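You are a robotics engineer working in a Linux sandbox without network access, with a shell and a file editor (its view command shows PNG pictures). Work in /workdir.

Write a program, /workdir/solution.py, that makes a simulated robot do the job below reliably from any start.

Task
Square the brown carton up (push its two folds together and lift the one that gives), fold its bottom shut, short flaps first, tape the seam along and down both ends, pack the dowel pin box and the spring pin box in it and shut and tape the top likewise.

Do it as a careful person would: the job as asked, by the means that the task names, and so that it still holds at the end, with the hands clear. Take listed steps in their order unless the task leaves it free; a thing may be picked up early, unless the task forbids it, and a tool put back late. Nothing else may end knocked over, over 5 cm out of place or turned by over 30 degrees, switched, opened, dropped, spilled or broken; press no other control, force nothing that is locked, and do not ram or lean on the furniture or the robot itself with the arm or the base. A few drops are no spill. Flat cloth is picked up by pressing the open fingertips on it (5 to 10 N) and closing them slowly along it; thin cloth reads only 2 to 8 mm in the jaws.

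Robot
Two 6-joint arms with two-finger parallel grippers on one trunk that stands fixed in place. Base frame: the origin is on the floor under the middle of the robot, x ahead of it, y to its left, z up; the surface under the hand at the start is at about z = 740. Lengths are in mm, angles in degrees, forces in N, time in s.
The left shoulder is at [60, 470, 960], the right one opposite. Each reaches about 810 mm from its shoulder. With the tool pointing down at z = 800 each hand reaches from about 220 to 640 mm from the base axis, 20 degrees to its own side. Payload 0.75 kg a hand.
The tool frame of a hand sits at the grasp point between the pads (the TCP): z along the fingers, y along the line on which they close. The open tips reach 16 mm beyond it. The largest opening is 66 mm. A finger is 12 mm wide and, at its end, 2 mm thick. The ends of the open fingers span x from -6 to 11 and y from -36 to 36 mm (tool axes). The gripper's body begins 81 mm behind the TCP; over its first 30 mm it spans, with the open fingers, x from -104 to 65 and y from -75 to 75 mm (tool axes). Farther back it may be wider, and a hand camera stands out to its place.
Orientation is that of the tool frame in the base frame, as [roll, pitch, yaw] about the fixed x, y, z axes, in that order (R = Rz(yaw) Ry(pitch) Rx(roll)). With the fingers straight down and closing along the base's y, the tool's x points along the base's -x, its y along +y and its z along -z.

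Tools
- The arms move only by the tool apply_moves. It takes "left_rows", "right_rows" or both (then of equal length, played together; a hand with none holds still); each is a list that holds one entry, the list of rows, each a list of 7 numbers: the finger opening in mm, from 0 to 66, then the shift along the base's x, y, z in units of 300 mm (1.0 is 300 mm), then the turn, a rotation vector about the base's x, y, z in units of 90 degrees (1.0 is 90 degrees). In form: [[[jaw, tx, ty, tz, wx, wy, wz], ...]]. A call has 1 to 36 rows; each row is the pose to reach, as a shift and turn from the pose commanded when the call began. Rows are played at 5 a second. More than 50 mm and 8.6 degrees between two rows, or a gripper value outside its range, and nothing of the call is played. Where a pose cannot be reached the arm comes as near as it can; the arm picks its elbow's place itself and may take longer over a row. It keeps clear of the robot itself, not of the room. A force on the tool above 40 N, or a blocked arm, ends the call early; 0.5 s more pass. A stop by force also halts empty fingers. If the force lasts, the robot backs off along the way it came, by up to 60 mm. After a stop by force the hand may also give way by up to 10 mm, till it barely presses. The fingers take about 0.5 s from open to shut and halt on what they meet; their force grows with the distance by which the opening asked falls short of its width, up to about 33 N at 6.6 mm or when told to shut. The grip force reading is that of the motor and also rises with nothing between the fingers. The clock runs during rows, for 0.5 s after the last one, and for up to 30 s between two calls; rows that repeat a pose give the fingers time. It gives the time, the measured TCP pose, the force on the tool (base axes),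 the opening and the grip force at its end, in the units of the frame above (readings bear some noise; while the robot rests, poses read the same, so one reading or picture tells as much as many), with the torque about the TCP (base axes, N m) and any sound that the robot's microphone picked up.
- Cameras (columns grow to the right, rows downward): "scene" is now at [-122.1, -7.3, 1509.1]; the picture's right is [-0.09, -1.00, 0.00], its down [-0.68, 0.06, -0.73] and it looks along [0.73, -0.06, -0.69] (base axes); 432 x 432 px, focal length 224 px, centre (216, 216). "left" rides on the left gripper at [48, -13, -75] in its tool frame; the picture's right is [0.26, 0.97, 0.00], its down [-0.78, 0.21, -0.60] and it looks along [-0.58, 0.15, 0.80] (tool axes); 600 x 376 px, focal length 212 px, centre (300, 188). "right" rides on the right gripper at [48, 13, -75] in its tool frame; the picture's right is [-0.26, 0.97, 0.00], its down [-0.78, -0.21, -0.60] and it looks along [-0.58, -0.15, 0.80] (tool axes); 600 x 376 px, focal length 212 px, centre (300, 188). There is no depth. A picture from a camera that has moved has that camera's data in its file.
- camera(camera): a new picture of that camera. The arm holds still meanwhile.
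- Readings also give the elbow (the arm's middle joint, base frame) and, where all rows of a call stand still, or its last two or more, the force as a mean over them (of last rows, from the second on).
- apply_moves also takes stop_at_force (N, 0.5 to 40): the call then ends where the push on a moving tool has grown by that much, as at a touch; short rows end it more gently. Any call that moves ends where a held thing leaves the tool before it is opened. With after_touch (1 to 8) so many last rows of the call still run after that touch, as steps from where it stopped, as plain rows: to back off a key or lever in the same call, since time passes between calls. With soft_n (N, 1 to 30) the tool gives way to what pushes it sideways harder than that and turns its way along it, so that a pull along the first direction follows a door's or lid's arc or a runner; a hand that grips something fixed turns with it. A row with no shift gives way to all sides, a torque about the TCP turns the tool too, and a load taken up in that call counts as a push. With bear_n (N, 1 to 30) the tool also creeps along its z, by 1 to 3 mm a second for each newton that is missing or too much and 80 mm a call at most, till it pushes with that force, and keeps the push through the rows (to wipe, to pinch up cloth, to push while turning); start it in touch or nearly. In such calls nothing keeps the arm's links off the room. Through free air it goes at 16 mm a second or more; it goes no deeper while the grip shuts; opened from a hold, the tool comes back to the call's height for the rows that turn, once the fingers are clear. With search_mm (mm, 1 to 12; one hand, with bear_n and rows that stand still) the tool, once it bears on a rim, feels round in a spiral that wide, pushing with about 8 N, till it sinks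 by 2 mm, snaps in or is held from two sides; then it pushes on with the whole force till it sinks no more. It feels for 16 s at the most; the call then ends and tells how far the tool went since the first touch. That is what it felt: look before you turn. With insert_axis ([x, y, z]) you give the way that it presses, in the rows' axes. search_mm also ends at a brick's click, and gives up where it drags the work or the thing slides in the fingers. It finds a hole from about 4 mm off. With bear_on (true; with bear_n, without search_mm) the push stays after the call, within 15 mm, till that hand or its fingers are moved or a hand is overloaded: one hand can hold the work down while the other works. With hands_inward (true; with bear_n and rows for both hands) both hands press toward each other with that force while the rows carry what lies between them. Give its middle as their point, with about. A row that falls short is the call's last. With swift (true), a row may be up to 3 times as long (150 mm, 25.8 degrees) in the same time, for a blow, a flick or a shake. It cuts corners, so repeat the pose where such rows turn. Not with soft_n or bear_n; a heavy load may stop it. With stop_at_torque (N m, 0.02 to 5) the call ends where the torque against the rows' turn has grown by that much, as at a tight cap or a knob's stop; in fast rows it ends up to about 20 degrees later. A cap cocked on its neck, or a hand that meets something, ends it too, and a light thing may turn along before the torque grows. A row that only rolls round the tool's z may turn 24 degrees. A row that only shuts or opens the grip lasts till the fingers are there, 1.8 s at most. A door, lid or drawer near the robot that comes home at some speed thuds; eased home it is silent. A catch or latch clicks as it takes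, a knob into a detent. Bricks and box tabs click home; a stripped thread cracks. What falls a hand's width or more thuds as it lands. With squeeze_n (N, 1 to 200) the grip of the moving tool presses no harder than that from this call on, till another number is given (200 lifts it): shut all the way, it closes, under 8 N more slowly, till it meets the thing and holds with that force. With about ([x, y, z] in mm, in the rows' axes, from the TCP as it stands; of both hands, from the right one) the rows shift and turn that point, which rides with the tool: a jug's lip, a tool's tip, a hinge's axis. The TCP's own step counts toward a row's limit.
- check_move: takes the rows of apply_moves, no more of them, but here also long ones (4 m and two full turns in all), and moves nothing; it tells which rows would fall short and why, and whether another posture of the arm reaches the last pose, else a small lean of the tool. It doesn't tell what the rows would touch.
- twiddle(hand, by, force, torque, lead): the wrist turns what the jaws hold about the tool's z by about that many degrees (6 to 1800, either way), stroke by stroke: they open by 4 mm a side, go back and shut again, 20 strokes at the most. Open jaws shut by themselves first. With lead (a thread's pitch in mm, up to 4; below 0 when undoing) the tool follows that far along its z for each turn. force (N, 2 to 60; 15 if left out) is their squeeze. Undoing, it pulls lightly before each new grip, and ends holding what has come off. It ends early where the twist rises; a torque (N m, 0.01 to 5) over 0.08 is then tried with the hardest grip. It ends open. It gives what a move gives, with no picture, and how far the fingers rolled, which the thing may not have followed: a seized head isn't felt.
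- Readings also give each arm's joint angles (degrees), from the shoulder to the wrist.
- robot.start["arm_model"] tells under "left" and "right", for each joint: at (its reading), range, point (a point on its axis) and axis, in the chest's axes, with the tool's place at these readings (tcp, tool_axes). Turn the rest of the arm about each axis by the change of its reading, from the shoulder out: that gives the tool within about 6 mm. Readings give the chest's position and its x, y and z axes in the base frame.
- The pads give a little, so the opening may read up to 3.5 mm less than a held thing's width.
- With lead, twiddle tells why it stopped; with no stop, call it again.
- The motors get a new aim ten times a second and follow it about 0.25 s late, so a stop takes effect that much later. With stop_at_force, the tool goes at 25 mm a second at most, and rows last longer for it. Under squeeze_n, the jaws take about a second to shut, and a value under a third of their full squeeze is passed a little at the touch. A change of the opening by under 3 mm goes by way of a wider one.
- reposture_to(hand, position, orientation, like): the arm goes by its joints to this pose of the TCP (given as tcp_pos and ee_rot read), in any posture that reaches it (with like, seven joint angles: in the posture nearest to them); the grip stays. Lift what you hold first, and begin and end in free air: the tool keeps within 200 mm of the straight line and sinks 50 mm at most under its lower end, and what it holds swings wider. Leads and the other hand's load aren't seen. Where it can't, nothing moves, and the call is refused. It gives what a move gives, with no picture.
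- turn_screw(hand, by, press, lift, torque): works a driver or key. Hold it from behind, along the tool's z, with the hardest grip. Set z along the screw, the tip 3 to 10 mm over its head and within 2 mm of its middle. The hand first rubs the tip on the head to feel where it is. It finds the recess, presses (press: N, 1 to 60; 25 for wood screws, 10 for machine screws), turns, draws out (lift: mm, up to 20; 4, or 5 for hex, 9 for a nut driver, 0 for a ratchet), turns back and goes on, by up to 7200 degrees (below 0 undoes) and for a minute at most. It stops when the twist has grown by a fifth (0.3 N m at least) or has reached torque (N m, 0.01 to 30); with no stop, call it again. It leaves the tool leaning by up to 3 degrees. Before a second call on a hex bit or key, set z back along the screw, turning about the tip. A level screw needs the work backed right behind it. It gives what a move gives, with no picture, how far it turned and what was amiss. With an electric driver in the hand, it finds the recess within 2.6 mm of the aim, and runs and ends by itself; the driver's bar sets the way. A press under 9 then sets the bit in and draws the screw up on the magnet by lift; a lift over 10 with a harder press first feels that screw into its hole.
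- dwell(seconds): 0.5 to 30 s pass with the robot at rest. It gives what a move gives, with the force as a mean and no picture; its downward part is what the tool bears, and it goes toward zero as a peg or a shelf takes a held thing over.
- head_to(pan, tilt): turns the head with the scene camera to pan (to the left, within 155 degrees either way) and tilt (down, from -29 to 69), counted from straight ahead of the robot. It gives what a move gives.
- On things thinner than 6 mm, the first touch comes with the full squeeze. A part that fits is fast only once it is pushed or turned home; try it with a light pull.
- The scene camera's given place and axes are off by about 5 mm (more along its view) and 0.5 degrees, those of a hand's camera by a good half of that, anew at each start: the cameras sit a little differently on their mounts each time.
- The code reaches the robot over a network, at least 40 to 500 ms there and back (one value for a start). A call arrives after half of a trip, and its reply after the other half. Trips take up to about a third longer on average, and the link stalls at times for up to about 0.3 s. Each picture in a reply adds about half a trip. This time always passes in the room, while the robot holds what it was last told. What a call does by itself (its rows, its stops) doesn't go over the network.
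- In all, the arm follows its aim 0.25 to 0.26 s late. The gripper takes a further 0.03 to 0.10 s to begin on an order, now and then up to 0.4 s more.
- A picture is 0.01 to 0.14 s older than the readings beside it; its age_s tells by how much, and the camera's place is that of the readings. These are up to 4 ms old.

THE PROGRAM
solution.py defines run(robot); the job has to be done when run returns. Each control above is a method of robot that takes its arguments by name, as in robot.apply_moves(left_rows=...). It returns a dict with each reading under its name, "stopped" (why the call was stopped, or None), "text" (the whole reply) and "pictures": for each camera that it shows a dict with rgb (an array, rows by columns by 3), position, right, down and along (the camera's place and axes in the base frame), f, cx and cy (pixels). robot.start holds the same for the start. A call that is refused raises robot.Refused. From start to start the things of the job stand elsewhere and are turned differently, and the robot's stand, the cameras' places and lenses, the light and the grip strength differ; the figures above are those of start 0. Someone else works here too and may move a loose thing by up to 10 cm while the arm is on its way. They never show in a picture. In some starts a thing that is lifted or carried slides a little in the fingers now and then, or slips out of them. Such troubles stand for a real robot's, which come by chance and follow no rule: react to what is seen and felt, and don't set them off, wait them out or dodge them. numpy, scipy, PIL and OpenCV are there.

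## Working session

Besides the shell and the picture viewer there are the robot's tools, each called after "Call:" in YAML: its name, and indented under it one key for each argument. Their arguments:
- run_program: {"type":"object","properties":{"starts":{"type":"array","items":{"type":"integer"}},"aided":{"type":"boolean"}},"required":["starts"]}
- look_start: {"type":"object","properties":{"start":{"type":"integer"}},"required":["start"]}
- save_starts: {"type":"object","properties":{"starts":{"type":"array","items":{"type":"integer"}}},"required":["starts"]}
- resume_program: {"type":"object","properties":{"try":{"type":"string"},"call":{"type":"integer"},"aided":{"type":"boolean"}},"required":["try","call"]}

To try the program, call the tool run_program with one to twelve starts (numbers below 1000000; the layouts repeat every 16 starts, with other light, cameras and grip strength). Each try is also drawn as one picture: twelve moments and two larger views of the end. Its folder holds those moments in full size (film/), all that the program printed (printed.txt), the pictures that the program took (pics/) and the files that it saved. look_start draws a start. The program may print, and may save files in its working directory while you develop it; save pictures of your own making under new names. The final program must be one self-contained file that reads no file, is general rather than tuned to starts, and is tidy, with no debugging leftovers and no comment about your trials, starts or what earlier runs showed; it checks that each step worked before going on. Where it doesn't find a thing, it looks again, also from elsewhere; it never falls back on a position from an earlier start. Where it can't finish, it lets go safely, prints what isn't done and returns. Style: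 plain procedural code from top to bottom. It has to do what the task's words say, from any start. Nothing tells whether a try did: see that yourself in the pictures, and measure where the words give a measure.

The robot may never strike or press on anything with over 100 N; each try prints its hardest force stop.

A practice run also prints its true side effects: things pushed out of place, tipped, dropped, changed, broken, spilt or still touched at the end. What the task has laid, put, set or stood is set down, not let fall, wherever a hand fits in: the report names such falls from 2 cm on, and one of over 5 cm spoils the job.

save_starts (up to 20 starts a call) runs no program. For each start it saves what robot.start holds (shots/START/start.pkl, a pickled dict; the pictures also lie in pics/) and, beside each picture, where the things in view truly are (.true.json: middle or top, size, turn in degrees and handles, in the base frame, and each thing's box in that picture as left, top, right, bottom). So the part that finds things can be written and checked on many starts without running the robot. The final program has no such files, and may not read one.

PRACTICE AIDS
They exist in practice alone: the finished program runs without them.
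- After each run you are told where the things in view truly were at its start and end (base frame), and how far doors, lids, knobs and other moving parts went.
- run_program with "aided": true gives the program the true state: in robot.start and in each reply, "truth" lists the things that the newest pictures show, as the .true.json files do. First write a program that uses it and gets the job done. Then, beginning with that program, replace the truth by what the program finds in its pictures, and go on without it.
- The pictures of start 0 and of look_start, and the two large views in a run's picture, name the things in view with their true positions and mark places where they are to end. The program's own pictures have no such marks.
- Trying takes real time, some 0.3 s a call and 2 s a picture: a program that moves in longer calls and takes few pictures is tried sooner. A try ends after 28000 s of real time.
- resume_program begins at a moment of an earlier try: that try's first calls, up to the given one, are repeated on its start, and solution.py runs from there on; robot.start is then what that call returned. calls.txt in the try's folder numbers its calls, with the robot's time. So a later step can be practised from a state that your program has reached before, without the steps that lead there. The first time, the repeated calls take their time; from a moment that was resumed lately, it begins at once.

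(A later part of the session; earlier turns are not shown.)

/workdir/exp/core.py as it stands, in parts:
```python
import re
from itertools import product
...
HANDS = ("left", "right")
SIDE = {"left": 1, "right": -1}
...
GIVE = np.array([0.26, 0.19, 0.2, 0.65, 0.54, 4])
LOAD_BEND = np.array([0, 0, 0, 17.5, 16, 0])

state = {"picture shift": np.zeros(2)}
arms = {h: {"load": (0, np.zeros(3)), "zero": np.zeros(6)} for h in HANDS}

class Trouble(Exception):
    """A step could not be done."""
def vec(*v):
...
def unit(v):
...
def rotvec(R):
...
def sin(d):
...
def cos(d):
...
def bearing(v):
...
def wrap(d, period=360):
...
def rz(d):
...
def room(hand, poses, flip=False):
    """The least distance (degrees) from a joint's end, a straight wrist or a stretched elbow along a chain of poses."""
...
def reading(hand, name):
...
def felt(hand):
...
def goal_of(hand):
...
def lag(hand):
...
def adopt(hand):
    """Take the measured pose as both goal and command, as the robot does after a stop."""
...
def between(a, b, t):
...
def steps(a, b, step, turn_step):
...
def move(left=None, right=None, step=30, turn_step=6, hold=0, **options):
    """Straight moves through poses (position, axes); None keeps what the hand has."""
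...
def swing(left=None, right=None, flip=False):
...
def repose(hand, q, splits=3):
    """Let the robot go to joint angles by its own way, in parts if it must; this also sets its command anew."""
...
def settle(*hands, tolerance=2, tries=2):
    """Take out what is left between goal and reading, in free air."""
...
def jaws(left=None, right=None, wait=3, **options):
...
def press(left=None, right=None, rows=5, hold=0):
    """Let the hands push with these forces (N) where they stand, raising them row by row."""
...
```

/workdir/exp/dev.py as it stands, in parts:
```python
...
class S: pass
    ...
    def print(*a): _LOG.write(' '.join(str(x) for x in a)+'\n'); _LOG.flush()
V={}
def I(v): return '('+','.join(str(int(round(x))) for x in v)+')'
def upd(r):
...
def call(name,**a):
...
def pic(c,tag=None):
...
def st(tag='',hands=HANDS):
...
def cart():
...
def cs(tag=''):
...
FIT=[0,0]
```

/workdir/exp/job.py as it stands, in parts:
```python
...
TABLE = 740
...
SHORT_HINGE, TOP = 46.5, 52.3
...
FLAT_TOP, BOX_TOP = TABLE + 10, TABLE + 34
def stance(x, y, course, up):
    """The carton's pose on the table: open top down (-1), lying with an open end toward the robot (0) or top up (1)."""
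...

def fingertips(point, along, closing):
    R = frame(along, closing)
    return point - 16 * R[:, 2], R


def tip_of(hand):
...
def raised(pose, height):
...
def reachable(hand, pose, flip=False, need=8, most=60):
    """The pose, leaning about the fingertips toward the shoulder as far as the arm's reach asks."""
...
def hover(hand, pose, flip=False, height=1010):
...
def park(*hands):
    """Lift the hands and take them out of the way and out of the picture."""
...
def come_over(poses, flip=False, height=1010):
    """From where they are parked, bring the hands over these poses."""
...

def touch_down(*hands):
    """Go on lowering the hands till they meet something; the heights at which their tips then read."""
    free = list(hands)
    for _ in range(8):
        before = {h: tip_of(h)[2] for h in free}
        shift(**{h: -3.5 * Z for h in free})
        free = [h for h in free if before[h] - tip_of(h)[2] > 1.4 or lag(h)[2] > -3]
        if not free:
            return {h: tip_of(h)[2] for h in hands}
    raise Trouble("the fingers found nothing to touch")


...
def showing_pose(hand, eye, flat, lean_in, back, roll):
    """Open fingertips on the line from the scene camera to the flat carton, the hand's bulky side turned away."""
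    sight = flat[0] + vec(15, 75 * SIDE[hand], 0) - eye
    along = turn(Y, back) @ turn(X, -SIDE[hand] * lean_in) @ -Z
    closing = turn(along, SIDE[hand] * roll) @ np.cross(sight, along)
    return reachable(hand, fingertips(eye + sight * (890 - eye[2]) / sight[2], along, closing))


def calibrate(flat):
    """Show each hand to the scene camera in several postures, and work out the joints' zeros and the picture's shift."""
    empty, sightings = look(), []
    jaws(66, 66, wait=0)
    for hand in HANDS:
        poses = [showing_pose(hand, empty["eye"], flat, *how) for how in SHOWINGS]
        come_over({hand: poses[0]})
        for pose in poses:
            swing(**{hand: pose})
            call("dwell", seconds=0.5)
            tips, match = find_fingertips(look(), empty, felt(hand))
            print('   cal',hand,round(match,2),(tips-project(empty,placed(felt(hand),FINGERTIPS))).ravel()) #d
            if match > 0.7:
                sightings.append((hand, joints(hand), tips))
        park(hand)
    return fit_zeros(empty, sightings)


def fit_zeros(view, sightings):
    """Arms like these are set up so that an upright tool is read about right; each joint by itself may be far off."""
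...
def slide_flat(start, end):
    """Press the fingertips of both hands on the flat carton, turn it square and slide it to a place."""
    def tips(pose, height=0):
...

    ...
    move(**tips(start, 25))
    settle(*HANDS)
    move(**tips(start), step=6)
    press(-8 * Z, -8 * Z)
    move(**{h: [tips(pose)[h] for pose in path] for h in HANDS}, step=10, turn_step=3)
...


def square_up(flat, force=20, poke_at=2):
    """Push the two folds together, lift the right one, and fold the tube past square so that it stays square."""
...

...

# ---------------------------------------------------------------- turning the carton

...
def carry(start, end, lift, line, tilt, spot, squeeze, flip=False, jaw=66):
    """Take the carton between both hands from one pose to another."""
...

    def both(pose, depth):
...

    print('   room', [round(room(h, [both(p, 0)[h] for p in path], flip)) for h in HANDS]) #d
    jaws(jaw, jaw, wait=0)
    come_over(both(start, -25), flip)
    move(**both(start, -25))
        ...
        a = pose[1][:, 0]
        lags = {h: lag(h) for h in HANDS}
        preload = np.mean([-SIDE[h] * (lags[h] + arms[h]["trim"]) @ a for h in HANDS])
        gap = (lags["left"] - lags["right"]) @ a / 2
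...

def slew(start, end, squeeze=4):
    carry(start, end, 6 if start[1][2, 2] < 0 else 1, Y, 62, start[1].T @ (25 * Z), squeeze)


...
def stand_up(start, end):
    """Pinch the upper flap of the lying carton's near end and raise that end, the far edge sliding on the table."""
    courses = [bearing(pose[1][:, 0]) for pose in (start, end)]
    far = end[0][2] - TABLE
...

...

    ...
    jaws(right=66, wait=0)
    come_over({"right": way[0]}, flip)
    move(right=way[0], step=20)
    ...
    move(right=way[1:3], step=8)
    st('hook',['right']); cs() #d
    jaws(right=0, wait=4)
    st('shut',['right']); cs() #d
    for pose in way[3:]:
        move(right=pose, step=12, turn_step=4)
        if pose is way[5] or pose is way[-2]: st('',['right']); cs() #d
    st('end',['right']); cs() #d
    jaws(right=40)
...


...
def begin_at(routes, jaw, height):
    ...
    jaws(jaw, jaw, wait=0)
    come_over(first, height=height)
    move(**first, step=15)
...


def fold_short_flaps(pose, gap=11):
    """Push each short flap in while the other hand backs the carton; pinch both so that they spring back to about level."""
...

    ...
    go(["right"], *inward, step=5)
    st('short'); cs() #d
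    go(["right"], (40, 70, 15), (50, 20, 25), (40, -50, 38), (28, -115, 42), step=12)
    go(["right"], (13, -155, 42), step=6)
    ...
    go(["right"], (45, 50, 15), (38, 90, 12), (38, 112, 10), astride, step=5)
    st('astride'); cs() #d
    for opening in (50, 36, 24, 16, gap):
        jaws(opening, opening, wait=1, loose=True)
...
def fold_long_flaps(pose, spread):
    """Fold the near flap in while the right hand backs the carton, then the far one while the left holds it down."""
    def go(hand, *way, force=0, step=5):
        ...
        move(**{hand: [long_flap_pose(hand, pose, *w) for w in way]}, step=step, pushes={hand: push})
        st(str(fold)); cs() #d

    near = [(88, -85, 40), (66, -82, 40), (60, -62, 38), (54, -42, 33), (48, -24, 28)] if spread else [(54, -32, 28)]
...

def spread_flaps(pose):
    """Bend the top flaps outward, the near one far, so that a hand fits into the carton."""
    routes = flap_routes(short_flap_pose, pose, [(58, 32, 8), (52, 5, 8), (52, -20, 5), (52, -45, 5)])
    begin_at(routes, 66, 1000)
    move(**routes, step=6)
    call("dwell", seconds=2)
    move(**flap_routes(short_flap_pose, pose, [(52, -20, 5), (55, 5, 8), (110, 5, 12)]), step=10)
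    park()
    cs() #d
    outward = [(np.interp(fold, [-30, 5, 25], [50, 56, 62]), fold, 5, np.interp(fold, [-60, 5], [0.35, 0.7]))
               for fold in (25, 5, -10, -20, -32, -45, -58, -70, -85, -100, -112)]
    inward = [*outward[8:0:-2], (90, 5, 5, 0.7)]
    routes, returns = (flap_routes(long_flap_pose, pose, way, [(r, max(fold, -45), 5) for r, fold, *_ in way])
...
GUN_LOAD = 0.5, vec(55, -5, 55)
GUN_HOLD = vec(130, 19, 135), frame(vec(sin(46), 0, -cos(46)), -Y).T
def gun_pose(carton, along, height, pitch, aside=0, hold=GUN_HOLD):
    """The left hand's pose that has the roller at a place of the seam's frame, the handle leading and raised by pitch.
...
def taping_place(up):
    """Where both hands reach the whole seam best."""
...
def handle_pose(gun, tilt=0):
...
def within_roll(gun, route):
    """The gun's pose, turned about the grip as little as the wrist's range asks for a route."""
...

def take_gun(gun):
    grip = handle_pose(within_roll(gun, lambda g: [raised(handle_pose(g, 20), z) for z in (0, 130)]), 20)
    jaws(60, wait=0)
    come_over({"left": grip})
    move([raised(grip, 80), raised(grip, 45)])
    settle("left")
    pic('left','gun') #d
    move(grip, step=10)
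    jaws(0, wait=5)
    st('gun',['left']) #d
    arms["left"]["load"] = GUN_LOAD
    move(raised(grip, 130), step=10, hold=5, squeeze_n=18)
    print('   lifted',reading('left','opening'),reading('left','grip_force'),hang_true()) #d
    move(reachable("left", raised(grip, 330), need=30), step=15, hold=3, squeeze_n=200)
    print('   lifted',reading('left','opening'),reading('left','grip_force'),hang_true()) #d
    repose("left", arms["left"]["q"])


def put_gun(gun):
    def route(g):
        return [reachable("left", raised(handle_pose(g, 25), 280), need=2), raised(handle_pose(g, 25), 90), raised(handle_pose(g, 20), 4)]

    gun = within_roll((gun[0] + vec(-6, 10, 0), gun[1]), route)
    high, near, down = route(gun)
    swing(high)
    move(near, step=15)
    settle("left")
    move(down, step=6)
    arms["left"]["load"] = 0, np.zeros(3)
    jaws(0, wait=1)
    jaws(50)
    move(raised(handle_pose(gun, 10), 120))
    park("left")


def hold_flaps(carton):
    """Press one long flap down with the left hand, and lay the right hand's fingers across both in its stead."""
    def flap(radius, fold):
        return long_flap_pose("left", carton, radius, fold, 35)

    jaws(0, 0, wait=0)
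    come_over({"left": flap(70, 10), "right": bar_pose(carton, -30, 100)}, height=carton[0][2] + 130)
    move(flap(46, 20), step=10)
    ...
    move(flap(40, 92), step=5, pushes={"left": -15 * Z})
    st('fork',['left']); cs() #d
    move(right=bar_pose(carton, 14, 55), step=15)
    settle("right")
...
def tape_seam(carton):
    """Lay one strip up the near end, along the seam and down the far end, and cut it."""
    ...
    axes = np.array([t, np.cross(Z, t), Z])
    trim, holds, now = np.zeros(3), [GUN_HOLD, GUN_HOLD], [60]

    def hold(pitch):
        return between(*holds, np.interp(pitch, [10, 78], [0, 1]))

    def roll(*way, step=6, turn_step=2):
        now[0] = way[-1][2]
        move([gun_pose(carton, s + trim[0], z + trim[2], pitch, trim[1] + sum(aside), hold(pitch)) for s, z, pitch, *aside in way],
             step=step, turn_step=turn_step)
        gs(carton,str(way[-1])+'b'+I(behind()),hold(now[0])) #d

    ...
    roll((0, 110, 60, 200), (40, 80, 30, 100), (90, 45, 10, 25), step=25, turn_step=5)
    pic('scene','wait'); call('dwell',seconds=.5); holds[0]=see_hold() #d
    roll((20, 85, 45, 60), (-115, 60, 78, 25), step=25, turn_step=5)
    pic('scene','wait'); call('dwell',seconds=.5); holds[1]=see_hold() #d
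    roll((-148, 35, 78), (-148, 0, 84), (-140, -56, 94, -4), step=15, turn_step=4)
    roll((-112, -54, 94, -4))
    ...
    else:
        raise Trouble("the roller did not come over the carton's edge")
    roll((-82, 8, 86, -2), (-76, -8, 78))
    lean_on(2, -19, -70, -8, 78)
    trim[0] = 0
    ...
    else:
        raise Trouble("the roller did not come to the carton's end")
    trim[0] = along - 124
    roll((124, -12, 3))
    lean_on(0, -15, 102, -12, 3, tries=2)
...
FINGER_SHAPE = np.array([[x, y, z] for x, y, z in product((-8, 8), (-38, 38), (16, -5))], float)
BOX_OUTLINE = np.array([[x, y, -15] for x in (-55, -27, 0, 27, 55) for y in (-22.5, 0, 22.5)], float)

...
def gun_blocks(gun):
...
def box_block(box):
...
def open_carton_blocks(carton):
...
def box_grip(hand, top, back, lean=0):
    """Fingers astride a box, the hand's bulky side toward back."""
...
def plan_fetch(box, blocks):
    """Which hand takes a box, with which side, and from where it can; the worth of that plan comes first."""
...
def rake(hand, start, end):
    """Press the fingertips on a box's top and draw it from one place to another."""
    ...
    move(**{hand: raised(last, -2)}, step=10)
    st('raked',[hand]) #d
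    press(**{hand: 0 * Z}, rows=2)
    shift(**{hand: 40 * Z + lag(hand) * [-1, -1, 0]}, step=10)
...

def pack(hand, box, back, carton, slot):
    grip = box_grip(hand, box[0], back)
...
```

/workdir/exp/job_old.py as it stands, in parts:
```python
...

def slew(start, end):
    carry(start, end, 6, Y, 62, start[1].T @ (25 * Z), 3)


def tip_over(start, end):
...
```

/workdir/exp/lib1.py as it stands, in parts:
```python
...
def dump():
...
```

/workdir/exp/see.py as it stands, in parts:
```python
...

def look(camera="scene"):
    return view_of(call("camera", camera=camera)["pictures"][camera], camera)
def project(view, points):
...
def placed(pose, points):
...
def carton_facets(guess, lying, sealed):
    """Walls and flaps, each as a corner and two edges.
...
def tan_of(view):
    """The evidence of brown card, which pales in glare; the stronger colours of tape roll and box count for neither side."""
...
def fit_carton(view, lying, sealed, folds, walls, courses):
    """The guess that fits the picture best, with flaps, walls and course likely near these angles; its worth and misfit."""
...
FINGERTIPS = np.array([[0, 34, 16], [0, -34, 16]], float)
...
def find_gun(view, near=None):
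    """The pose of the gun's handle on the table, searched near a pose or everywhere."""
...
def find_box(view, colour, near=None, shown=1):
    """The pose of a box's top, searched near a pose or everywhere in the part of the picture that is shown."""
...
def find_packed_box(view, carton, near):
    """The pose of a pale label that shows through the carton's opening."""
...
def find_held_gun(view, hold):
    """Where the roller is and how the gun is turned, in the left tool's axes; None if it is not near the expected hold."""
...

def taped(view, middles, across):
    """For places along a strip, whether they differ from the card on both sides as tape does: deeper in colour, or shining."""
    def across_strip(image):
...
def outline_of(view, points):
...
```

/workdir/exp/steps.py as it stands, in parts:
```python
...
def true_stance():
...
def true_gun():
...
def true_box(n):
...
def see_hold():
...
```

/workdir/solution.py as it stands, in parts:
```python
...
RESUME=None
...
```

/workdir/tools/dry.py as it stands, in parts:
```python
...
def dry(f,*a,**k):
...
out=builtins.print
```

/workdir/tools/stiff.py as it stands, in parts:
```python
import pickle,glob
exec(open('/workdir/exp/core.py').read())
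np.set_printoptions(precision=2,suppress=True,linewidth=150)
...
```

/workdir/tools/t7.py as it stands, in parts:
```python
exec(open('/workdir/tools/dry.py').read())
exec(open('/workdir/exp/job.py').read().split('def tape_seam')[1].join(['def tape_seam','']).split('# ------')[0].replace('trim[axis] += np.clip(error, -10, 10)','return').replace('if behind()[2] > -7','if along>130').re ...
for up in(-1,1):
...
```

```bash
cd /workdir && cp exp/job.py exp/job_B.py && cp exp/see.py exp/see_B.py && python - <<'E'
s=open('exp/job.py').read()
def rep(a,b,n=1):
    global s
    assert s.count(a)>=1,a
    assert n!=1 or s.count(a)==1,(a,s.count(a))
    s=s.replace(a,b)
rep('''def fingertips(point''','''def flat_pose(x, y, course):
    return vec(x, y, FLAT_TOP), rz(course - 90)


def course_of(pose):
    return bearing(pose[1][:, 0])


def apart(a, b, period=360):
    """How far two poses on the table are from each other: in mm and in degrees."""
    return vec(np.linalg.norm((a[0] - b[0])[:2]), abs(wrap(course_of(a) - course_of(b), period)))


def fingertips(point''')
rep('''def touch_down(*hands):''','''def approach(poses, flip=False, height=1010):
    """Come over the carton, and see that it is still where it was."""
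    come_over(poses, flip, height)
    check_unmoved()


def holds(hand, width, tolerance):
    return abs(reading(hand, "opening") - width) < tolerance


def touch_down(*hands):''')
rep('''        park(hand)
    return fit_zeros(empty, sightings)
''','''        park(hand)
    if min(sum(h == hand for h, *_ in sightings) for hand in HANDS) < 2:
        raise Trouble("the fingers were not seen well enough")
    fit_zeros(empty, sightings)
''')
rep("sight = flat[0] + vec(15","sight = flat[0] + vec(15")
rep("""            print('   cal',hand,round(match,2),(tips-project(empty,placed(felt(hand),FINGERTIPS))).ravel()) #d\n""","""            if match<0.8: print('   cal',hand,round(match,2),(tips-project(empty,placed(felt(hand),FINGERTIPS))).ravel()) #d\n""")
rep('''    settle(*HANDS)
    move(**tips(start), step=6)''','''    settle(*HANDS)
    check_unmoved()
    move(**tips(start), step=6)''')
a=s.index('def square_up'); b=s.index('# ---------------------------------------------------------------- turning the carton')
s=s[:a]+'''def square_up(tube, wall, poke_at):
    """Push the two folds together, lift the right one, and fold the tube past square so that it stays square."""
    v = tube[1][:, 0]
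    fold = vec(*tube[0][:2], 0) + (100 + 70 * cos(wall)) * v
    level = {h: TABLE for h in HANDS}
    begin = wall - 5 if wall > 12 else poke_at

    def poke(hand, across, height, lean):
        along = -Z * cos(lean) - SIDE[hand] * v * sin(lean)
        return fingertips(fold + across * v + (level[hand] + height) * Z, along, np.cross(np.cross(v, Z), along))

    def left(opened, gap=0):
        t = np.clip((opened - 35) / 40, 0, 1)
        return poke("left", gap + 1 + 3 * t, 14 * t, 37 + 15 * t)

    def right(opened, gap=0):
        lean = np.interp(opened, [25, 55], [37, 27])
        return poke("right", -201 - gap - 140 * cos(opened), np.interp(opened, [75, 105], [140, 145]) * sin(opened), lean)

    def thrust(opened):
        diagonal = unit(v * (200 + 140 * cos(opened)) - Z * 140 * sin(opened))
        return np.interp(opened, [15, 40, 100], [20, 10, 7]) * diagonal - 5 * Z * (opened > 105)

    def open_to(*angles):
        for opened in angles:
            force = thrust(opened)
            if opened > begin:
                move(left(opened), right(opened), step=6, turn_step=3, pushes={"left": -(force @ v) * v, "right": force})

    jaws(0, 0, wait=0)
    wide = {"left": left(0, 16), "right": right(0, 16)}
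    come_over(wide)
    move(**{h: raised(p, 30) for h, p in wide.items()}, step=20)
    check_unmoved()
    move(**{h: raised(p, 5) for h, p in wide.items()}, step=20)
    level.update(touch_down(*HANDS))
    move(left(begin, 16), right(begin, 16))
    settle(*HANDS)
    move(left(begin), right(begin), step=4)
    press(-(thrust(begin) @ v) * v, (thrust(begin) @ v) * v)
    st(f'push {I(level.values())}') #d
    span = np.linalg.norm(tip_of("left") - tip_of("right"))
    open_to(9, 16, 25, 35)
    print('   span',round(span),round(np.linalg.norm(tip_of("left") - tip_of("right")))) #d
    if begin < 9 and np.linalg.norm(tip_of("left") - tip_of("right")) > span - 8:
        move(left(0, 16), right(35, 50), step=8, pushes={h: 0 * Z for h in HANDS})
        raise Trouble("the fold did not lift")
    open_to(47, 60, 75, 90, 105)
    press(right=thrust(106), rows=2)
    move([raised(left(105, 16), 40), raised(left(105, 65), 70)], step=12, pushes={"left": 0 * Z})
    for opened in (115, 123, 129, 133, 137, 141):
        moved = move(right=right(opened), step=6, pushes={"right": thrust(opened)}, may_stop=True)
        if not moved or (opened > 125 and lag("right") @ v > 3):
            break
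    st(f'arc {opened} h {tip_of("right")[2]-level["right"]:.0f}',['right']) #d
    call("dwell", seconds=4)
    for opened in (125, 110, 95):
        move(right=right(opened), step=8, pushes={"right": thrust(opened) * (opened - 95) / 40})
    move(right=raised(right(90, 25), 25), step=10)
    park()


'''+s[b:]
rep('''    print('   room', [round(room(h, [both(p, 0)[h] for p in path], flip)) for h in HANDS]) #d\n''','')
rep("    come_over(both(start, -25), flip)","    approach(both(start, -25), flip)")
rep('''        lags = {h: lag(h) for h in HANDS}
''','''        if (tip_of("left") - tip_of("right")) @ a < 197 - squeeze / 2 and k > 2:
            print('   NARROW') #d
        lags = {h: lag(h) for h in HANDS}
''')
rep('''def slew(start, end, squeeze=4):
    carry(start, end, 6 if start[1][2, 2] < 0 else 1, Y, 62, start[1].T @ (25 * Z), squeeze)''','''def slew(start, end):
    """Turn and shift the standing carton: the empty one clear of the table, the upright one sliding."""
    lift, squeeze = (6, 4) if start[1][2, 2] < 0 else (1, 7)
    carry(start, end, lift, Y, 62, start[1].T @ (25 * Z), squeeze)''')
rep("courses = [bearing(pose[1][:, 0]) for pose in (start, end)]","courses = course_of(start), course_of(end)")
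import re
s=re.sub(r"    print\('   room',flip.*\n","",s)
rep('''    come_over({"right": way[0]}, flip)''','''    approach({"right": way[0]}, flip)''')
rep('''    st('hook',['right']); cs() #d
    jaws(right=0, wait=4)
    st('shut',['right']); cs() #d
''','''    jaws(right=0, wait=4)
    if not holds("right", 3, 2):
        raise Trouble("the fingers did not get the flap")
''')
rep('''        if pose is way[5] or pose is way[-2]: st('',['right']); cs() #d
''','')
rep("    come_over(first, height=height)","    approach(first, height=height)")
rep("        st(str(fold)); cs() #d\n","")
rep("    st('short'); cs() #d\n","",2)
rep("    st('astride'); cs() #d\n","")
rep("def fold_short_flaps(pose, gap=11):","def fold_short_flaps(pose):")
rep("(50, 36, 24, 16, gap)","(50, 36, 24, 16, 11)")
rep('''    move(**routes, step=6)
    call("dwell", seconds=3)
    move(**returns''','''    move(**routes, step=6)
    st('spread'); cs() #d
    call("dwell", seconds=3)
    move(**returns''')
rep('''def spread_flaps(pose):
    """Bend the top flaps outward, the near one far, so that a hand fits into the carton."""
''','''def spread_short_flaps(pose):
''')
rep('''    park()
    cs() #d
    outward =''','''    park()


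def spread_long_flaps(pose):
    """Bend the long flaps outward, the near one far, so that a hand fits into the carton."""
    outward =''')
a=s.index('def take_gun'); b=s.index('def hold_flaps')
s=s[:a]+'''def take_gun(gun):
    """Lift the gun with a light grip, so that it swings against its stop in the hand, then grip it hard."""
    def grip_on(pose):
        return handle_pose(within_roll(pose, lambda g: [raised(handle_pose(g, 20), z) for z in (0, 130)]), 20)

    grip = grip_on(gun)
    jaws(60, wait=0)
    come_over({"left": grip})
    move([raised(grip, 80), raised(grip, 45)])
    settle("left")
    grip = grip_on(closer_look("left", find_gun, gun, 360))
    move([raised(grip, 35), grip], step=10)
    jaws(0, wait=5)
    st('gun',['left']) #d
    if not holds("left", 22, 4):
        raise Trouble("the fingers did not get the tape gun's handle")
    arms["left"]["load"] = GUN_LOAD
    move(raised(grip, 130), step=10, hold=5, squeeze_n=18)
    move(reachable("left", raised(grip, 330), need=30), step=15, hold=3, squeeze_n=200)
    print('   lifted',reading('left','opening'),reading('left','grip_force'),hang_true()) #d
    repose("left", arms["left"]["q"])


def put_gun(gun):
    def route(g):
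        return [reachable("left", raised(handle_pose(g, 25), 280), need=2), raised(handle_pose(g, 25), 90), raised(handle_pose(g, 20), 4)]

    gun = within_roll((gun[0] + vec(-6, 10, 0), gun[1]), route)
    high, near, down = route(gun)
    swing(high)
    move(near, step=15)
    settle("left")
    move(down, step=6, may_stop=True)
    arms["left"]["load"] = NO_LOAD
    jaws(0, wait=1, loose=True)
    jaws(50)
    move(raised(handle_pose(gun, 10), 120))
    park("left")


'''+s[b:]
rep('''    come_over({"left": flap(70, 10)''','''    approach({"left": flap(70, 10)''')
rep("    st('fork',['left']); cs() #d\n","")
rep('''    trim, holds, now = np.zeros(3), [GUN_HOLD, GUN_HOLD], [60]

    def hold(pitch):
        return between(*holds, np.interp(pitch, [10, 78], [0, 1]))

    def roll(*way, step=6, turn_step=2):
        now[0] = way[-1][2]
        move([gun_pose(carton, s + trim[0], z + trim[2], pitch, trim[1] + sum(aside), hold(pitch)) for s, z, pitch, *aside in way],
             step=step, turn_step=turn_step)
''','''    trim, seen_holds, now = np.zeros(3), [GUN_HOLD, GUN_HOLD], [60]

    def hold(pitch):
        return between(*seen_holds, np.interp(pitch, [10, 78], [0, 1]))

    def roll(*way, step=6, turn_step=2):
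        now[0] = way[-1][2]
        poses = [gun_pose(carton, s + trim[0], z + trim[2], pitch, trim[1] + sum(aside), hold(pitch)) for s, z, pitch, *aside in way]
        if not move(poses, step=step, turn_step=turn_step, may_stop=True):
            if not holds("left", 22, 6):
                raise Trouble("the tape gun slipped from the hand")
            move(poses[-1], step=4, turn_step=2, may_stop=True)
''')
rep('''    pic('scene','wait'); call('dwell',seconds=.5); holds[0]=see_hold() #d
''','''    seen_holds[:] = [see_held_gun(GUN_HOLD)] * 2
''')
rep('''    pic('scene','wait'); call('dwell',seconds=.5); holds[1]=see_hold() #d
''','''    seen_holds[1] = see_held_gun(seen_holds[0])
''')
rep('''    else:
        raise Trouble("the roller did not come over the carton's edge")
''','')
rep('''    else:
        raise Trouble("the roller did not come to the carton's end")
''','')
rep("    st('raked',[hand]) #d\n","")
a=s.index('def pack(')
s=s[:a]+'''def take_box(hand, box, back, find):
    """Grip a box across and lift it; the pose in which it was gripped."""
    grip = box_grip(hand, box[0], back)
    jaws(**{hand: 66}, wait=0)
    come_over({hand: grip}, height=1000)
    move(**{hand: [reachable(hand, raised(grip, 120)), raised(grip, 70), raised(grip, 35)]})
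    settle(hand)
    box = closer_look(hand, find, box, 180)
    grip = box_grip(hand, box[0], box[1][:, 0] * np.sign(box[1][:, 0] @ back))
    move(**{hand: [raised(grip, 30), grip]}, step=8)
    jaws(**{hand: 0}, wait=4)
    st('shut',[hand]) #d
    if not holds(hand, 45, 5):
        raise Trouble("the fingers did not get the box")
    arms[hand]["load"] = BOX_LOAD
    return grip


def release_box(hand, above):
    arms[hand]["load"] = NO_LOAD
    jaws(**{hand: 51}, wait=3)
    move(**{hand: above}, step=12)
    park(hand)


def put_box_back(hand, grip):
    move(**{hand: hover(hand, goal_of(hand), height=1000)}, step=15)
    swing(**{hand: hover(hand, grip, height=1000)})
    move(**{hand: [raised(grip, 60), grip]}, step=10, may_stop=True)
    release_box(hand, raised(grip, 60))


def stow_box(hand, grip, carton, slot):
    """Set the held box down across the carton's floor, in its left (1) or right (-1) half."""
    a = carton[1][:, 0]

    def over(offset, height):
        return raised(box_grip(hand, vec(*carton[0][:2], BOX_TOP + 12) + slot * offset * a, np.cross(Z, a), -6 * slot), height)

    move(**{hand: [raised(grip, 60), hover(hand, grip, height=1000)]}, step=15)
    swing(**{hand: hover(hand, over(30, 0), height=1000)})
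    move(**{hand: reachable(hand, over(30, 125), need=5)}, step=15)
    settle(hand)
    for offset, height in ((30, 70), (33, 35), (33, 12), (26, 5), (26, -2)):
        move(**{hand: over(offset, height)}, step=8)
        if height<20: st(str(height),[hand]) #d
        if height - lag(hand)[2] > max(height + 14, 24):
            raise Trouble("the box did not go down into the carton")
    release_box(hand, reachable(hand, over(26, 125), need=5))
'''
rep('''BOX_OUTLINE = ''','''BOX_LOAD = 0.2, 16 * Z
BOX_OUTLINE = ''')
open('exp/job.py','w').write(s)

s=open('exp/core.py').read()
rep('''state = {"picture shift": np.zeros(2)}
arms = {h: {"load": (0, np.zeros(3)), "zero"''','''NO_LOAD = 0, np.zeros(3)

state = {"picture shift": np.zeros(2)}
arms = {h: {"load": NO_LOAD, "zero"''')
s=s.replace("LOAD_BEND = np.array([0, 0, 0, 17.5, 16, 0])\n\nNO_LOAD","LOAD_BEND = np.array([0, 0, 0, 17.5, 16, 0])\nNO_LOAD")
open('exp/core.py','w').write(s)

s=open('exp/see.py').read()
rep('''def taped(view, middles, across):
    """For places along a strip, whether they differ from the card on both sides as tape does: deeper in colour, or shining."""''','''def tape_contrast(view, middles, across):
    """How much deeper in colour, and how much brighter, places along a strip are than the card on both sides."""''')
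rep('''def look(camera="scene"):''','''def look(camera="scene"):''')
open('exp/see.py','w').write(s)
E
cat > exp/flow.py <<'E'

# ---------------------------------------------------------------- keeping track of things

OUTLOOKS = {"pan": 5, "tilt": 52}, {"pan": -12, "tilt": 57}, {"pan": 22, "tilt": 46}
COLOURS = {"dowel pin box": "blue", "spring pin box": "yellow"}
UNFOLDED, SPREAD, SHUT = np.zeros(4), vec(-20, -65, -20, -20), np.full(4, 90.0)
GUN_ASIDE = vec(455, 159, TABLE + 29), np.eye(3)

known = {"up": 0, "bottom shut": False, "folds": UNFOLDED, "walls": (2,), "courses": (70, 110), "slots": {}}
places = {}


def search(find):
    """What find makes of the scene camera's picture, or else of those with the head turned elsewhere."""
    found = find(look())
    for outlook in OUTLOOKS[1:]:
        if found is None:
            call("head_to", **outlook)
            found = find(look())
            call("head_to", **OUTLOOKS[0])
    return found


def layout(case):
    """Whether the carton lies, and whether the end that is down or far is shut."""
    return case["up"] == 0, case["up"] > 0 or (case["up"] == 0 and case["bottom shut"])


def fit_as(view, **changes):
    case = {**known, **changes}
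    return fit_carton(view, *layout(case), case["folds"], case["walls"], case["courses"])


def see_carton(**changes):
    """Find the carton, expecting it as it was but for these changes; its pose."""
    def find(view):
        known.setdefault("view", view)
        for courses in (known["courses"], (0, 45, 90, 135)):
            guess, _, wrong = fit_as(view, courses=courses)
            print('   fit',I(guess) if guess is not None else None,f'{wrong:.2f}',vs_truth(guess)) #d
            if wrong < 0.22:
                return guess
        return None

    known.update(changes)
    known.pop("view", None)
    guess = search(find)
    if guess is None:
        raise Trouble("the carton was not found")
    facets = carton_facets(guess, *layout(known))
    known.update(pose=stance(*guess[:3], known["up"]), courses=(guess[2],), wall=guess[3], seen_folds=guess[4:],
                 corners=np.concatenate([facets[:, 0], facets.sum(1), facets[:, :2].sum(1), facets[:, ::2].sum(1)]))
    return known["pose"]


def check_unmoved():
    """Trouble if card shows next to the carton where the last look at it showed none."""
    before, outline = known["view"], outline_of(known["view"], known["corners"])
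    bare = cv2.erode((tan_of(before) < -0.3).astype(np.uint8), np.ones((3, 3))) * cv2.dilate(outline, np.ones((61, 61)))
    news = cv2.erode((tan_of(look()) > 0.5) * bare, np.ones((2, 2))).sum()
    if news>10: print('   news',news) #d
    if news > 70:
        raise Trouble("the carton has been moved")


def closer_look(hand, find, expected, period):
    """A thing's pose as the hand's camera sees it from just above; Trouble if it has been moved."""
    seen = find(look(hand), expected) or expected
    print('   closer',I(seen[0]-expected[0]),round(wrap(course_of(seen)-course_of(expected),period)),I(FIT),seen is expected) #d
    if (apart(seen, expected, period) > (30, 20)).any():
        raise Trouble("what the hand came for has been moved")
    return vec(*seen[0][:2], expected[0][2]), seen[1]


def see_gun():
    """Find the gun on the table. It belongs where it was first seen, or where someone else has put it since."""
    last = places.get("gun")
    gun = search(lambda view: find_gun(view, last))
    if gun is None:
        raise Trouble("the tape gun was not found")
    if "gun's home" not in places or (last and apart(gun, last)[0] > 25):
        places["gun's home"] = gun
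    places["gun"] = gun
    print('   gun',I(gun[0]),round(course_of(gun)),gun_vs_truth(gun)) #d
    return gun


def see_held_gun(expected):
    hold = search(lambda view: find_held_gun(view, expected))
    if hold is None:
        raise Trouble("the tape gun does not hang right in the hand")
    print('   hold',I(hold[0]),I(np.degrees(rotvec(hold[1]@GUN_HOLD[1].T))),'true',hang_true(),I(FIT)) #d
    return hold


def box_finder(name):
    return lambda view, near: find_box(view, COLOURS[name], near, 1 - outline_of(view, known["corners"]))


def see_box(name):
    """Find a box on the table, with the hands' cameras if the carton hides it; None if no camera shows it."""
    find, last = box_finder(name), places.get(name)
    box = find(look(), last)
    for hand in HANDS[::-1] if last and last[0][1] < 0 else HANDS:
        if box is None:
            come_over({hand: fingertips(vec(400, 230 * SIDE[hand], 1000), -Z * cos(25) - X * sin(25), Y)})
            box = find(look(hand), last)
            park(hand)
    box = box or search(lambda view: find(view, last))
    if box:
        places[name] = vec(*box[0][:2], BOX_TOP), box[1]
    print('   box',name[:3],box and I(box[0]),box_vs_truth(name,box)) #d
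    return box and places[name]


def seam_taped():
    """Whether tape shows along the seam and down both ends."""
    pose = see_carton()
    t = pose[1][:, 0]
    left, top = np.cross(Z, t), pose[0] + TOP * Z
    stations = np.arange(-90, 91, 15)
    deeper, brighter = tape_contrast(known["view"], top + stations[:, None] * t, left)
    gaps = np.sum((deeper < 0.12) & ((stations > 10) | (brighter < 0.03)))
    near = tape_contrast(known["view"], top - 104 * t - np.arange(20, 45, 6)[:, None] * Z, left)[0].mean()
    outlook = fingertips(top + 138 * t + 24 * left, -0.8 * t - 0.25 * left - 0.55 * Z, Z - 0.7 * t)
    jaws(66, wait=0)
    come_over({"left": outlook})
    move(outlook)
    far = tape_contrast(look("left"), top + 104 * t - np.arange(12, 25, 4)[:, None] * Z, left)[0].mean()
    park("left")
    print('   tape',I(100*deeper),I(100*brighter[:7]),'gaps',gaps,f'near {near:.2f} far {far:.2f}') #d
    return gaps <= 2 and near > 0.1 and far > 0.25


# ---------------------------------------------------------------- the steps of the job

def let_go():
    """Stop pushing, open the fingers on whatever they hold, and take the hands away."""
    for hand in HANDS:
        arms[hand].update(push=0 * Z, trim=0 * Z, load=NO_LOAD)
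        opening = reading(hand, "opening")
        jaws(**{hand: min(opening + 12, 66) if opening > arms[hand]["jaw"] + 1 else arms[hand]["jaw"]}, may_stop=True, squeeze_n=200)
        p, R = felt(hand)
        if p[2] < 1000:
            move(**{hand: reachable(hand, (p + 20 * Z - 25 * R[:, 2], R), arms[hand]["q"][4] < 0)}, step=10, may_stop=True)
    park()


def gun_rest():
    """Where the gun lies between its uses: at home, unless the carton needs that place."""
    return places["gun's home"] if places["gun's home"][0][1] > 150 else GUN_ASIDE


def use_gun(gun, then, work=None):
    """Take the gun, do some work with it, and lay it down again whatever happens."""
    try:
        take_gun(gun)
        if work:
            work()
    finally:
        if arms["left"]["load"] is not NO_LOAD:
            del places["gun"]
            if holds("left", 22, 6):
                move(hover("left", goal_of("left"), height=1080), step=15, may_stop=True)
                put_gun(then)
    see_gun()


def bring(place, within, aim=None):
    """Slew the standing carton to a place unless it is there within so many mm and degrees."""
    aim = aim or place
    for _ in range(2):
        if (apart(known["pose"], place) < within).all():
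            return
        slew(known["pose"], aim)
        see_carton(courses=(course_of(known["pose"]), course_of(aim)))
        aim = aim[0], rz(np.clip(course_of(place) - course_of(known["pose"]), -8, 8)) @ place[1]


def work_place(up):
    return stance(333, -35, 91, up)


def lay_flat_ready():
    """Slide the flat carton to where both hands have room beside its folds."""
    y = min(gun_rest()[0][1] - 180, 50) - 170
    box_sides = [placed(places[name], BOX_OUTLINE)[:, 0].min() for name in COLOURS if name in places and abs(places[name][0][1] - y) < 220]
    spot = flat_pose(max(300, min([475] + box_sides) - 130), y, 90)
    for _ in range(3):
        tube = known["pose"]
        flat = flat_pose(*(tube[0] - 70 * (1 - cos(known["wall"])) * tube[1][:, 0])[:2], course_of(tube))
        if (apart(flat, spot) < (22, 8)).all():
            break
        slide_flat(flat, spot)
        see_carton(courses=(course_of(tube), 90))
    if (apart(flat, spot) > (45, 15)).any():
        raise Trouble("the flat carton did not slide to its place")


def note_boxes():
    view = look()
    for name in COLOURS:
        box = box_finder(name)(view, places.get(name))
        if box:
            places[name] = box
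        print('   box',name[:3],box and I(box[0]),box_vs_truth(name,box)) #d


def get_ready(attempt):
    see_gun()
    note_boxes()
    lay_flat_ready()
    calibrate(known["pose"])
    for name in ("gun", "gun's home"):
        del places[name]
    see_carton()
    see_gun()
    note_boxes()


def clear_gun_away(attempt):
    if gun_rest() is GUN_ASIDE:
        use_gun(see_gun(), GUN_ASIDE)


def square_carton(attempt):
    known["walls"] = (4, 35, 85) if attempt else (2,)
    if known["wall"] < 50:
        lay_flat_ready()
    if known["wall"] < 78:
        tube, wall = known["pose"], known["wall"]
        known["walls"] = 4, 35, 85
        square_up(tube, wall, (2.7, 3.3, 2.2)[attempt % 3])
        see_carton()
    if known["wall"] < 78:
        raise Trouble("the carton did not stay square")
    known["walls"] = (90,)


def turn_over(motion, end, folds):
    """Give the carton a quarter turn, and see whether it looks more as it should now or as it did before."""
    up, proof = int(round(end[1][2, 2])), 0.97
    after = {"up": up, "folds": folds, "courses": (course_of(end),)}
    try:
        motion(known["pose"], end)
    except Trouble as trouble:
        print(f"While turning the carton over: {trouble}")
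        let_go()
        proof = 1.035
    view = look()
    print('   turned',round(fit_as(view, **after)[1]/fit_as(view)[1],2)) #d
    if fit_as(view, **after)[1] < proof * fit_as(view)[1]:
        raise Trouble("the carton did not turn over")
    see_carton(**after)


def stand_on_top(attempt):
    turn_over(stand_up, stance(340, -45, 88, -1), UNFOLDED)


def lay_on_side(attempt):
    bring(stance(345, -45, 88, -1), (25, 10))
    turn_over(lay_down, stance(365, -45, 90, 0), UNFOLDED)


def stand_on_bottom(attempt):
    turn_over(stand_up, stance(326, -30, 87, 1), UNFOLDED)


def bend_flaps(motion, flaps, folds, least, most, attempt):
    """Do a motion on two of the flaps, and see that they stay within these angles; a second time it has to do."""
    bring(work_place(known["up"]), (42, 11))
    motion(known["pose"])
    expected = known["folds"].copy()
    expected[flaps] = folds
    see_carton(folds=expected)
    seen = known["seen_folds"][flaps]
    if not attempt and ((seen < least) | (seen > most)).any():
        raise Trouble("a flap did not stay where it was bent")


def shut_short_flaps(attempt):
    bend_flaps(fold_short_flaps, [0, 2], 90, 55, 180, attempt)


def shut_long_flaps(attempt):
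    bend_flaps(lambda pose: fold_long_flaps(pose, known["up"] > 0), [1, 3], 48, 22, 180, attempt)


def open_short_flaps(attempt):
    bend_flaps(spread_short_flaps, [0, 2], -20, -90, 10, attempt)


def open_long_flaps(attempt):
    bend_flaps(spread_long_flaps, [1, 3], (-65, -20), -120, (-50, 0), attempt)


def tape(attempt):
    place = taping_place(known["up"])
    bring(place, (35, 7), (place[0] + (known["up"] > 0) * vec(9, -9, 0), place[1]))
    gun = see_gun()
    hold_flaps(known["pose"])
    use_gun(gun, gun_rest(), lambda: tape_seam(known["pose"]))
    known.update({"folds": SHUT, "bottom shut": True})
    known["strips"] = known.get("strips", 0) + 1 if attempt else 1
    if not seam_taped() and known["strips"] < 2:
        raise Trouble("the tape is not all there")


def choose_box():
    """The box that is best fetched next, and the plan for it."""
    boxes = {name: see_box(name) or places.get(name) for name in COLOURS if name not in known["slots"]}
    if not any(boxes.values()):
        raise Trouble("a box was not found")
    fixed = gun_blocks(places["gun"]) + open_carton_blocks(known["pose"])
    plans = {name: plan_fetch(box, fixed + [box_block(b) for b in boxes.values() if b and b is not box]) for name, box in boxes.items() if box}
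    name = max(plans, key=lambda n: plans[n][0])
    if len(plans[name]) == 1:
        raise Trouble(f"the {name} is out of reach")
    print('   plan',name[:3],plans[name][1],I(plans[name][2][:2]),round(plans[name][4])) #d
    return name, *plans[name][1:4]


def pack_box(attempt):
    bring(work_place(1), (42, 11))
    name, hand, spot, back = choose_box()
    for _ in range(3):
        if np.linalg.norm((spot - places[name][0])[:2]) > 1:
            rake(hand, places[name][0], spot)
            places[name] = spot, places[name][1]
            name, hand, spot, back = choose_box()
    slot = -sum(known["slots"].values()) or SIDE[hand]
    grip = take_box(hand, places[name], back, box_finder(name))
    try:
        check_unmoved()
        stow_box(hand, grip, known["pose"], slot)
    except Trouble:
        if holds(hand, 45, 5) and arms[hand]["load"] is not NO_LOAD:
            put_box_back(hand, grip)
        raise
    pose = see_carton()
    inside = find_packed_box(known["view"], pose, (vec(*pose[0][:2], BOX_TOP + 10) + 26 * slot * pose[1][:, 0], rz(course_of(pose) + 90)))
    print('   in',inside and I((inside[0]-pose[0])@pose[1]),boxes_in()) #d
    if inside is None and see_box(name):
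        raise Trouble(f"the {name} is not in the carton")
    known["slots"][name] = slot


def put_gun_home(attempt):
    gun, home = see_gun(), places["gun's home"]
    if (apart(gun, home) > (30, 26)).any():
        if gun_rest() is GUN_ASIDE:
            bring(stance(345, -95, 88, 1), (30, 12))
        use_gun(gun, home)


STEPS = (("getting ready", get_ready), ("clearing the work place", clear_gun_away), ("squaring the carton up", square_carton),
         ("standing it bottom up", stand_on_top), ("folding the bottom's short flaps", shut_short_flaps),
         ("folding the bottom's long flaps", shut_long_flaps), ("taping the bottom", tape), ("laying the carton down", lay_on_side),
         ("standing it upright", stand_on_bottom), ("spreading the short flaps", open_short_flaps),
         ("spreading the long flaps", open_long_flaps), ("packing the first box", pack_box), ("packing the second box", pack_box),
         ("folding the top's short flaps", shut_short_flaps), ("folding the top's long flaps", shut_long_flaps),
         ("taping the top", tape), ("putting the tape gun back", put_gun_home))


def persist(name, step, tries=5):
    """Do a step; after trouble, let go, look again and do it anew. False if it could not be done."""
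    for attempt in range(tries):
        try:
            if attempt or "view" not in known:
                let_go()
                see_carton()
            step(attempt)
            return True
        except (Trouble, state["robot"].Refused) as trouble:
            print(f"Trouble while {name}: {trouble}")
            where() #d
    return False


def run(robot):
    state.update(robot=robot, reading=robot.start)
    for hand in HANDS:
        adopt(hand)
        arms[hand]["jaw"] = 66
    begin(robot) #d
    call("head_to", **OUTLOOKS[0])
    for k, (name, step) in enumerate(STEPS):
        if not stage(k,name): continue #d
        if not persist(name, step):
            print("Not done: " + ", ".join(name for name, _ in STEPS[k:]))
            with suppress(Trouble, robot.Refused):
                let_go()
            return
    print("The carton is packed, shut and taped.")
E
sed -i 's/^import re$/import re\nfrom contextlib import suppress/' exp/core.py
cat > exp/dev2.py <<'E'

def stage(k,name):
    if V.get('stage',0)>k or k>STOP: return False
    V['stage']=k; mark(); print(f'== {k} {name} @{S.call}'); return True
def safe(f):
    def g(*a,**k):
        try: return f(*a,**k)
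        except Exception as e: return ''
    return g
def where():
    import traceback; print('    at',' '.join(f'{f.name}:{f.lineno}' for f in traceback.extract_tb(__import__('sys').exc_info()[2])[1:-1]),'call',S.call)
@safe
def vs_truth(g):
    p,R,th=cart(); a=R[:,0]; fl=' '.join(''.join(w[0] for w in n.split()[:2])+f"={t['now']:.0f}" for n,t in sorted(S.truth.items()) if 'flap' in n and abs(t['now'])>1.5 and (t['pivot'][2]>p[2]+20))
    return f'| e{I([*(g[:2]-p[:2]),wrap(g[2]-bearing(a),180)])} z{p[2]:.0f} th{th:.0f} {fl}'
@safe
def gun_vs_truth(g):
    t=true_gun(); return 'e'+I([*(g[0]-t[0])[:2],wrap(course_of(g)-course_of(t))])
@safe
def box_vs_truth(n,b):
    t=true_box(n.split()[0]); return 'e'+I([*(b[0]-t[0])[:2],wrap(course_of(b)-course_of(t),180)]) if b else 'true'+I(t[0])
@safe
def boxes_in():
    c=true_stance(); return [I((true_box(n)[0]-c[0])@c[1][:,:2])+str(S.truth[n+' pin box']['centre'][2]) for n in('dowel','spring')]
hang_true=safe(hang_true); gs=safe(gs); dbg_carry=safe(dbg_carry)
_look=look
def look(camera='scene'):
    S.tag=getattr(S,'tag',None) or __import__('sys')._getframe(1).f_code.co_name
    if S.tag=='search': S.tag=__import__('sys')._getframe(2).f_code.co_name
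    v=_look(camera); S.rec[-1]['stage']=V.get('stage')
    if S.truth and S.rec[-1]['tag'] not in('check_unmoved','calibrate'): call('dwell',seconds=.5); S.rec[-1]['truth']=S.truth
    return v
def mark(): S.hist[S.call]=copy.deepcopy((arms,V,{k:v for k,v in state.items() if k not in('robot','reading')},{k:v for k,v in known.items() if k!='view'},places))
def begin(robot):
    upd(robot.start)
    if RESUME:
        S.call=RESUME[1]; S.hist=pickle.load(open(f'/workdir/{RESUME[0]}/state.pkl','rb')); saved=copy.deepcopy(S.hist[S.call])
        for h in HANDS: arms[h].update(saved[0][h]); arms[h]['load']=arms[h]['load'] if arms[h]['load'][0] else NO_LOAD
        V.update(saved[1]); state.update(saved[2]); known.update(saved[3]); places.update(saved[4])
_run=run
def run(robot):
    S.hist={}; S.reads={}; S.call=0; S.rec=[]; S.truth={}
    if 'left_tcp_pos' not in robot.start: robot.start=robot.dwell(seconds=.5)
    try: _run(robot)
    except Exception:
        import traceback; print('EXC',' | '.join(f'{f.name}:{f.line[:60]}' for f in traceback.extract_tb(__import__('sys').exc_info()[2])[-3:]),traceback.format_exc().splitlines()[-1])
    finally:
        mark(); pickle.dump(S.rec,open('rec.pkl','wb')); pickle.dump(S.hist,open('state.pkl','wb')); pickle.dump(S.reads,open('reads.pkl','wb'))
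E
cat > tools/b.sh <<'E'
#!/bin/bash
# build: b.sh [STOP [try call]]
cd /workdir
if [ -n "$2" ]; then R="('$2',$3)"; else R=None; fi
(cat exp/core.py; echo "RESUME=$R; STOP=${1:-99}"; cat exp/dev.py exp/steps.py exp/job.py exp/see.py exp/flow.py exp/dev2.py) > solution.py
python -m py_compile solution.py
E
cat > tools/ctx.py <<'E'
import sys
__name__='offline'
exec(open('/workdir/exp/core.py').read()); RESUME=None; STOP=99
for _f in 'dev steps job see flow dev2'.split(): exec(compile(open(f'/workdir/exp/{_f}.py').read(),_f,'exec'))
def load(run,call=None):
    h=pickle.load(open(f'/workdir/runs/{run}/state.pkl','rb')); k=call or max(h)
    for x in HANDS: arms[x].update(h[k][0][x])
    V.update(h[k][1]); return k
E
cat >> tools/dry.py <<'E'
check_unmoved=nothing
def see_held_gun(e): return GUN_HOLD
def holds(*a): return True
def closer_look(h,f,e,p): return e
E
cat > /tmp/a.py <<'E'
exec(open('/workdir/tools/dry.py').read())
def T(c):
    hold_flaps(c); take_gun((vec(350,250,769),np.eye(3))); tape_seam(c)
def O(pose):
    t=pose[1][:,0]; left,top=np.cross(Z,t),pose[0]+TOP*Z
    o=fingertips(top + 138 * t + 24 * left, -0.8 * t - 0.25 * left - 0.55 * Z, Z - 0.7 * t); come_over({'left':o}); move(o); park('left')
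for up in(1,-1):
  p=taping_place(up)
  for d in((0,0,0),(25,-25,0),(-25,25,0),(25,25,0),(-25,-25,0),(0,0,7),(0,0,-7),(15,-15,7),(15,-15,-7),(-20,20,7),(-20,20,-7)):
    c=stance(p[0][0]+d[0],p[0][1]+d[1],course_of(p)+d[2],up); out(up,d,dry(T,c),'|',dry(O,c))
for h in HANDS: out(dry(lambda:(come_over({h: fingertips(vec(400, 230 * SIDE[h], 1000), -Z * cos(25) - X * sin(25), Y)}),park(h))))
for d in((0,0,0),(40,0,0),(-40,0,0),(0,40,0),(0,-40,0),(0,0,10),(0,0,-10)):
    c=stance(333+d[0],-35+d[1],91+d[2],1); cb=stance(333+d[0],-35+d[1],91+d[2],-1)
    out(d,*[dry(f,*a)+' |' for f,a in((fold_short_flaps,[cb]),(fold_long_flaps,[cb,False]),(spread_short_flaps,[c]),(spread_long_flaps,[c]),(fold_short_flaps,[c]),(fold_long_flaps,[c,True]))])
E
tools/b.sh && python /tmp/a.py
```

```text
1 (0, 0, 0) l6q1/69!26 r14q1/50 | l18q5/87
1 (25, -25, 0) l4q1/57!18 r14q1/47 | l14q5/77
1 (-25, 25, 0) l8q1/78!41 r14q1/51 | l22q5/88
1 (25, 25, 0) l5q1/77 r8q1/43 | l19q5/83
1 (-25, -25, 0) l7q1/59!28 r20q1/65 | l17q5/88
1 (0, 0, 7) l8q1/57!48 r12q1/41 | l18q5/88
1 (0, 0, -7) l3q1/78 r17q1/62 | l18q5/75
1 (15, -15, 7) l8q1/49!32 r11q1/42 | l16q5/88
1 (15, -15, -7) l1q1/73 r17q1/60 | l15q5/68
1 (-20, 20, 7) Xl[3, 611, 560] | l21q5/88
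1 (-20, 20, -7) l5q1/85 r17q1/63 | l21q5/83
-1 (0, 0, 0) l15q5/66 r23q1/55 | l19q5/81
-1 (25, -25, 0) l13q1/55 r22q1/53 | l14q5/70
-1 (-25, 25, 0) l14q5/75 r23q1/57 | l23q5/88
-1 (25, 25, 0) l14q5/72 r14q1/33 | l19q5/77
-1 (-25, -25, 0) l14q5/56 r30q1/70 | l18q5/85
-1 (0, 0, 7) l14q5/54 r15q1/41 | l19q5/88
-1 (0, 0, -7) l12q1/72 r28q1/67 | l18q5/68
-1 (15, -15, 7) l15q5/46 r14q1/39 | l17q5/87
-1 (15, -15, -7) l10q1/66 r28q1/65 | l14q5/60
-1 (-20, 20, 7) l14q5/63 r16q1/42 | l22q5/88
-1 (-20, 20, -7) l14q1/78 r28q1/67 | l21q5/77
l13q4/62
r13q4/62
(0, 0, 0) l34q4/85 r34q4/88 | l34q4/86 r18q2/36 | l34q4/73 r34q4/87 | l34q4/86 r32q1/74 | l34q4/86 r34q4/88 | l34q4/88 r14q1/51 |
(40, 0, 0) l34q4/77 r34q4/88 | l34q4/81 r9q2/27 | l34q4/64 r34q4/79 | l34q4/80 r25q1/62 | l31q1/78 r34q4/88 | l34q4/84 r14q1/42 |
(-40, 0, 0) l34q4/88 r34q4/88 | l34q4/88 r31q1/55 | l34q4/80 r34q4/88 | l34q4/88 r34q4/83 | l34q4/88 r34q4/88 | l34q4/88 r14q1/52 |
(0, 40, 0) l34q4/88 r34q4/88 | l34q4/88 r13q2/31 | l34q4/82 r34q4/79 | l32q5/88 r26q1/64 | l34q4/88 r34q4/88 | l34q4/88 r15q1/44 |
(0, -40, 0) l34q4/74 r34q4/88 | l34q4/75 r29q1/50 | l34q4/61 r34q4/88 | l31q1/75 r34q4/82 | l30q1/77 r34q4/88 | l34q4/78 r15q1/54 |
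(0, 0, 10) l34q4/88 r34q4/88 | l34q4/83 r9q2/27 | l34q4/77 r34q4/82 | l34q4/83 r25q1/63 | l34q4/88 r34q4/88 | l34q4/86 r14q1/42 |
(0, 0, -10) l34q4/79 r34q4/88 | l34q4/87 r32q1/56 | l34q4/67 r34q4/88 | l21q5/85 r34q4/81 | l33q1/79 r34q4/88 | l29q5/88 r16q1/55 |
```

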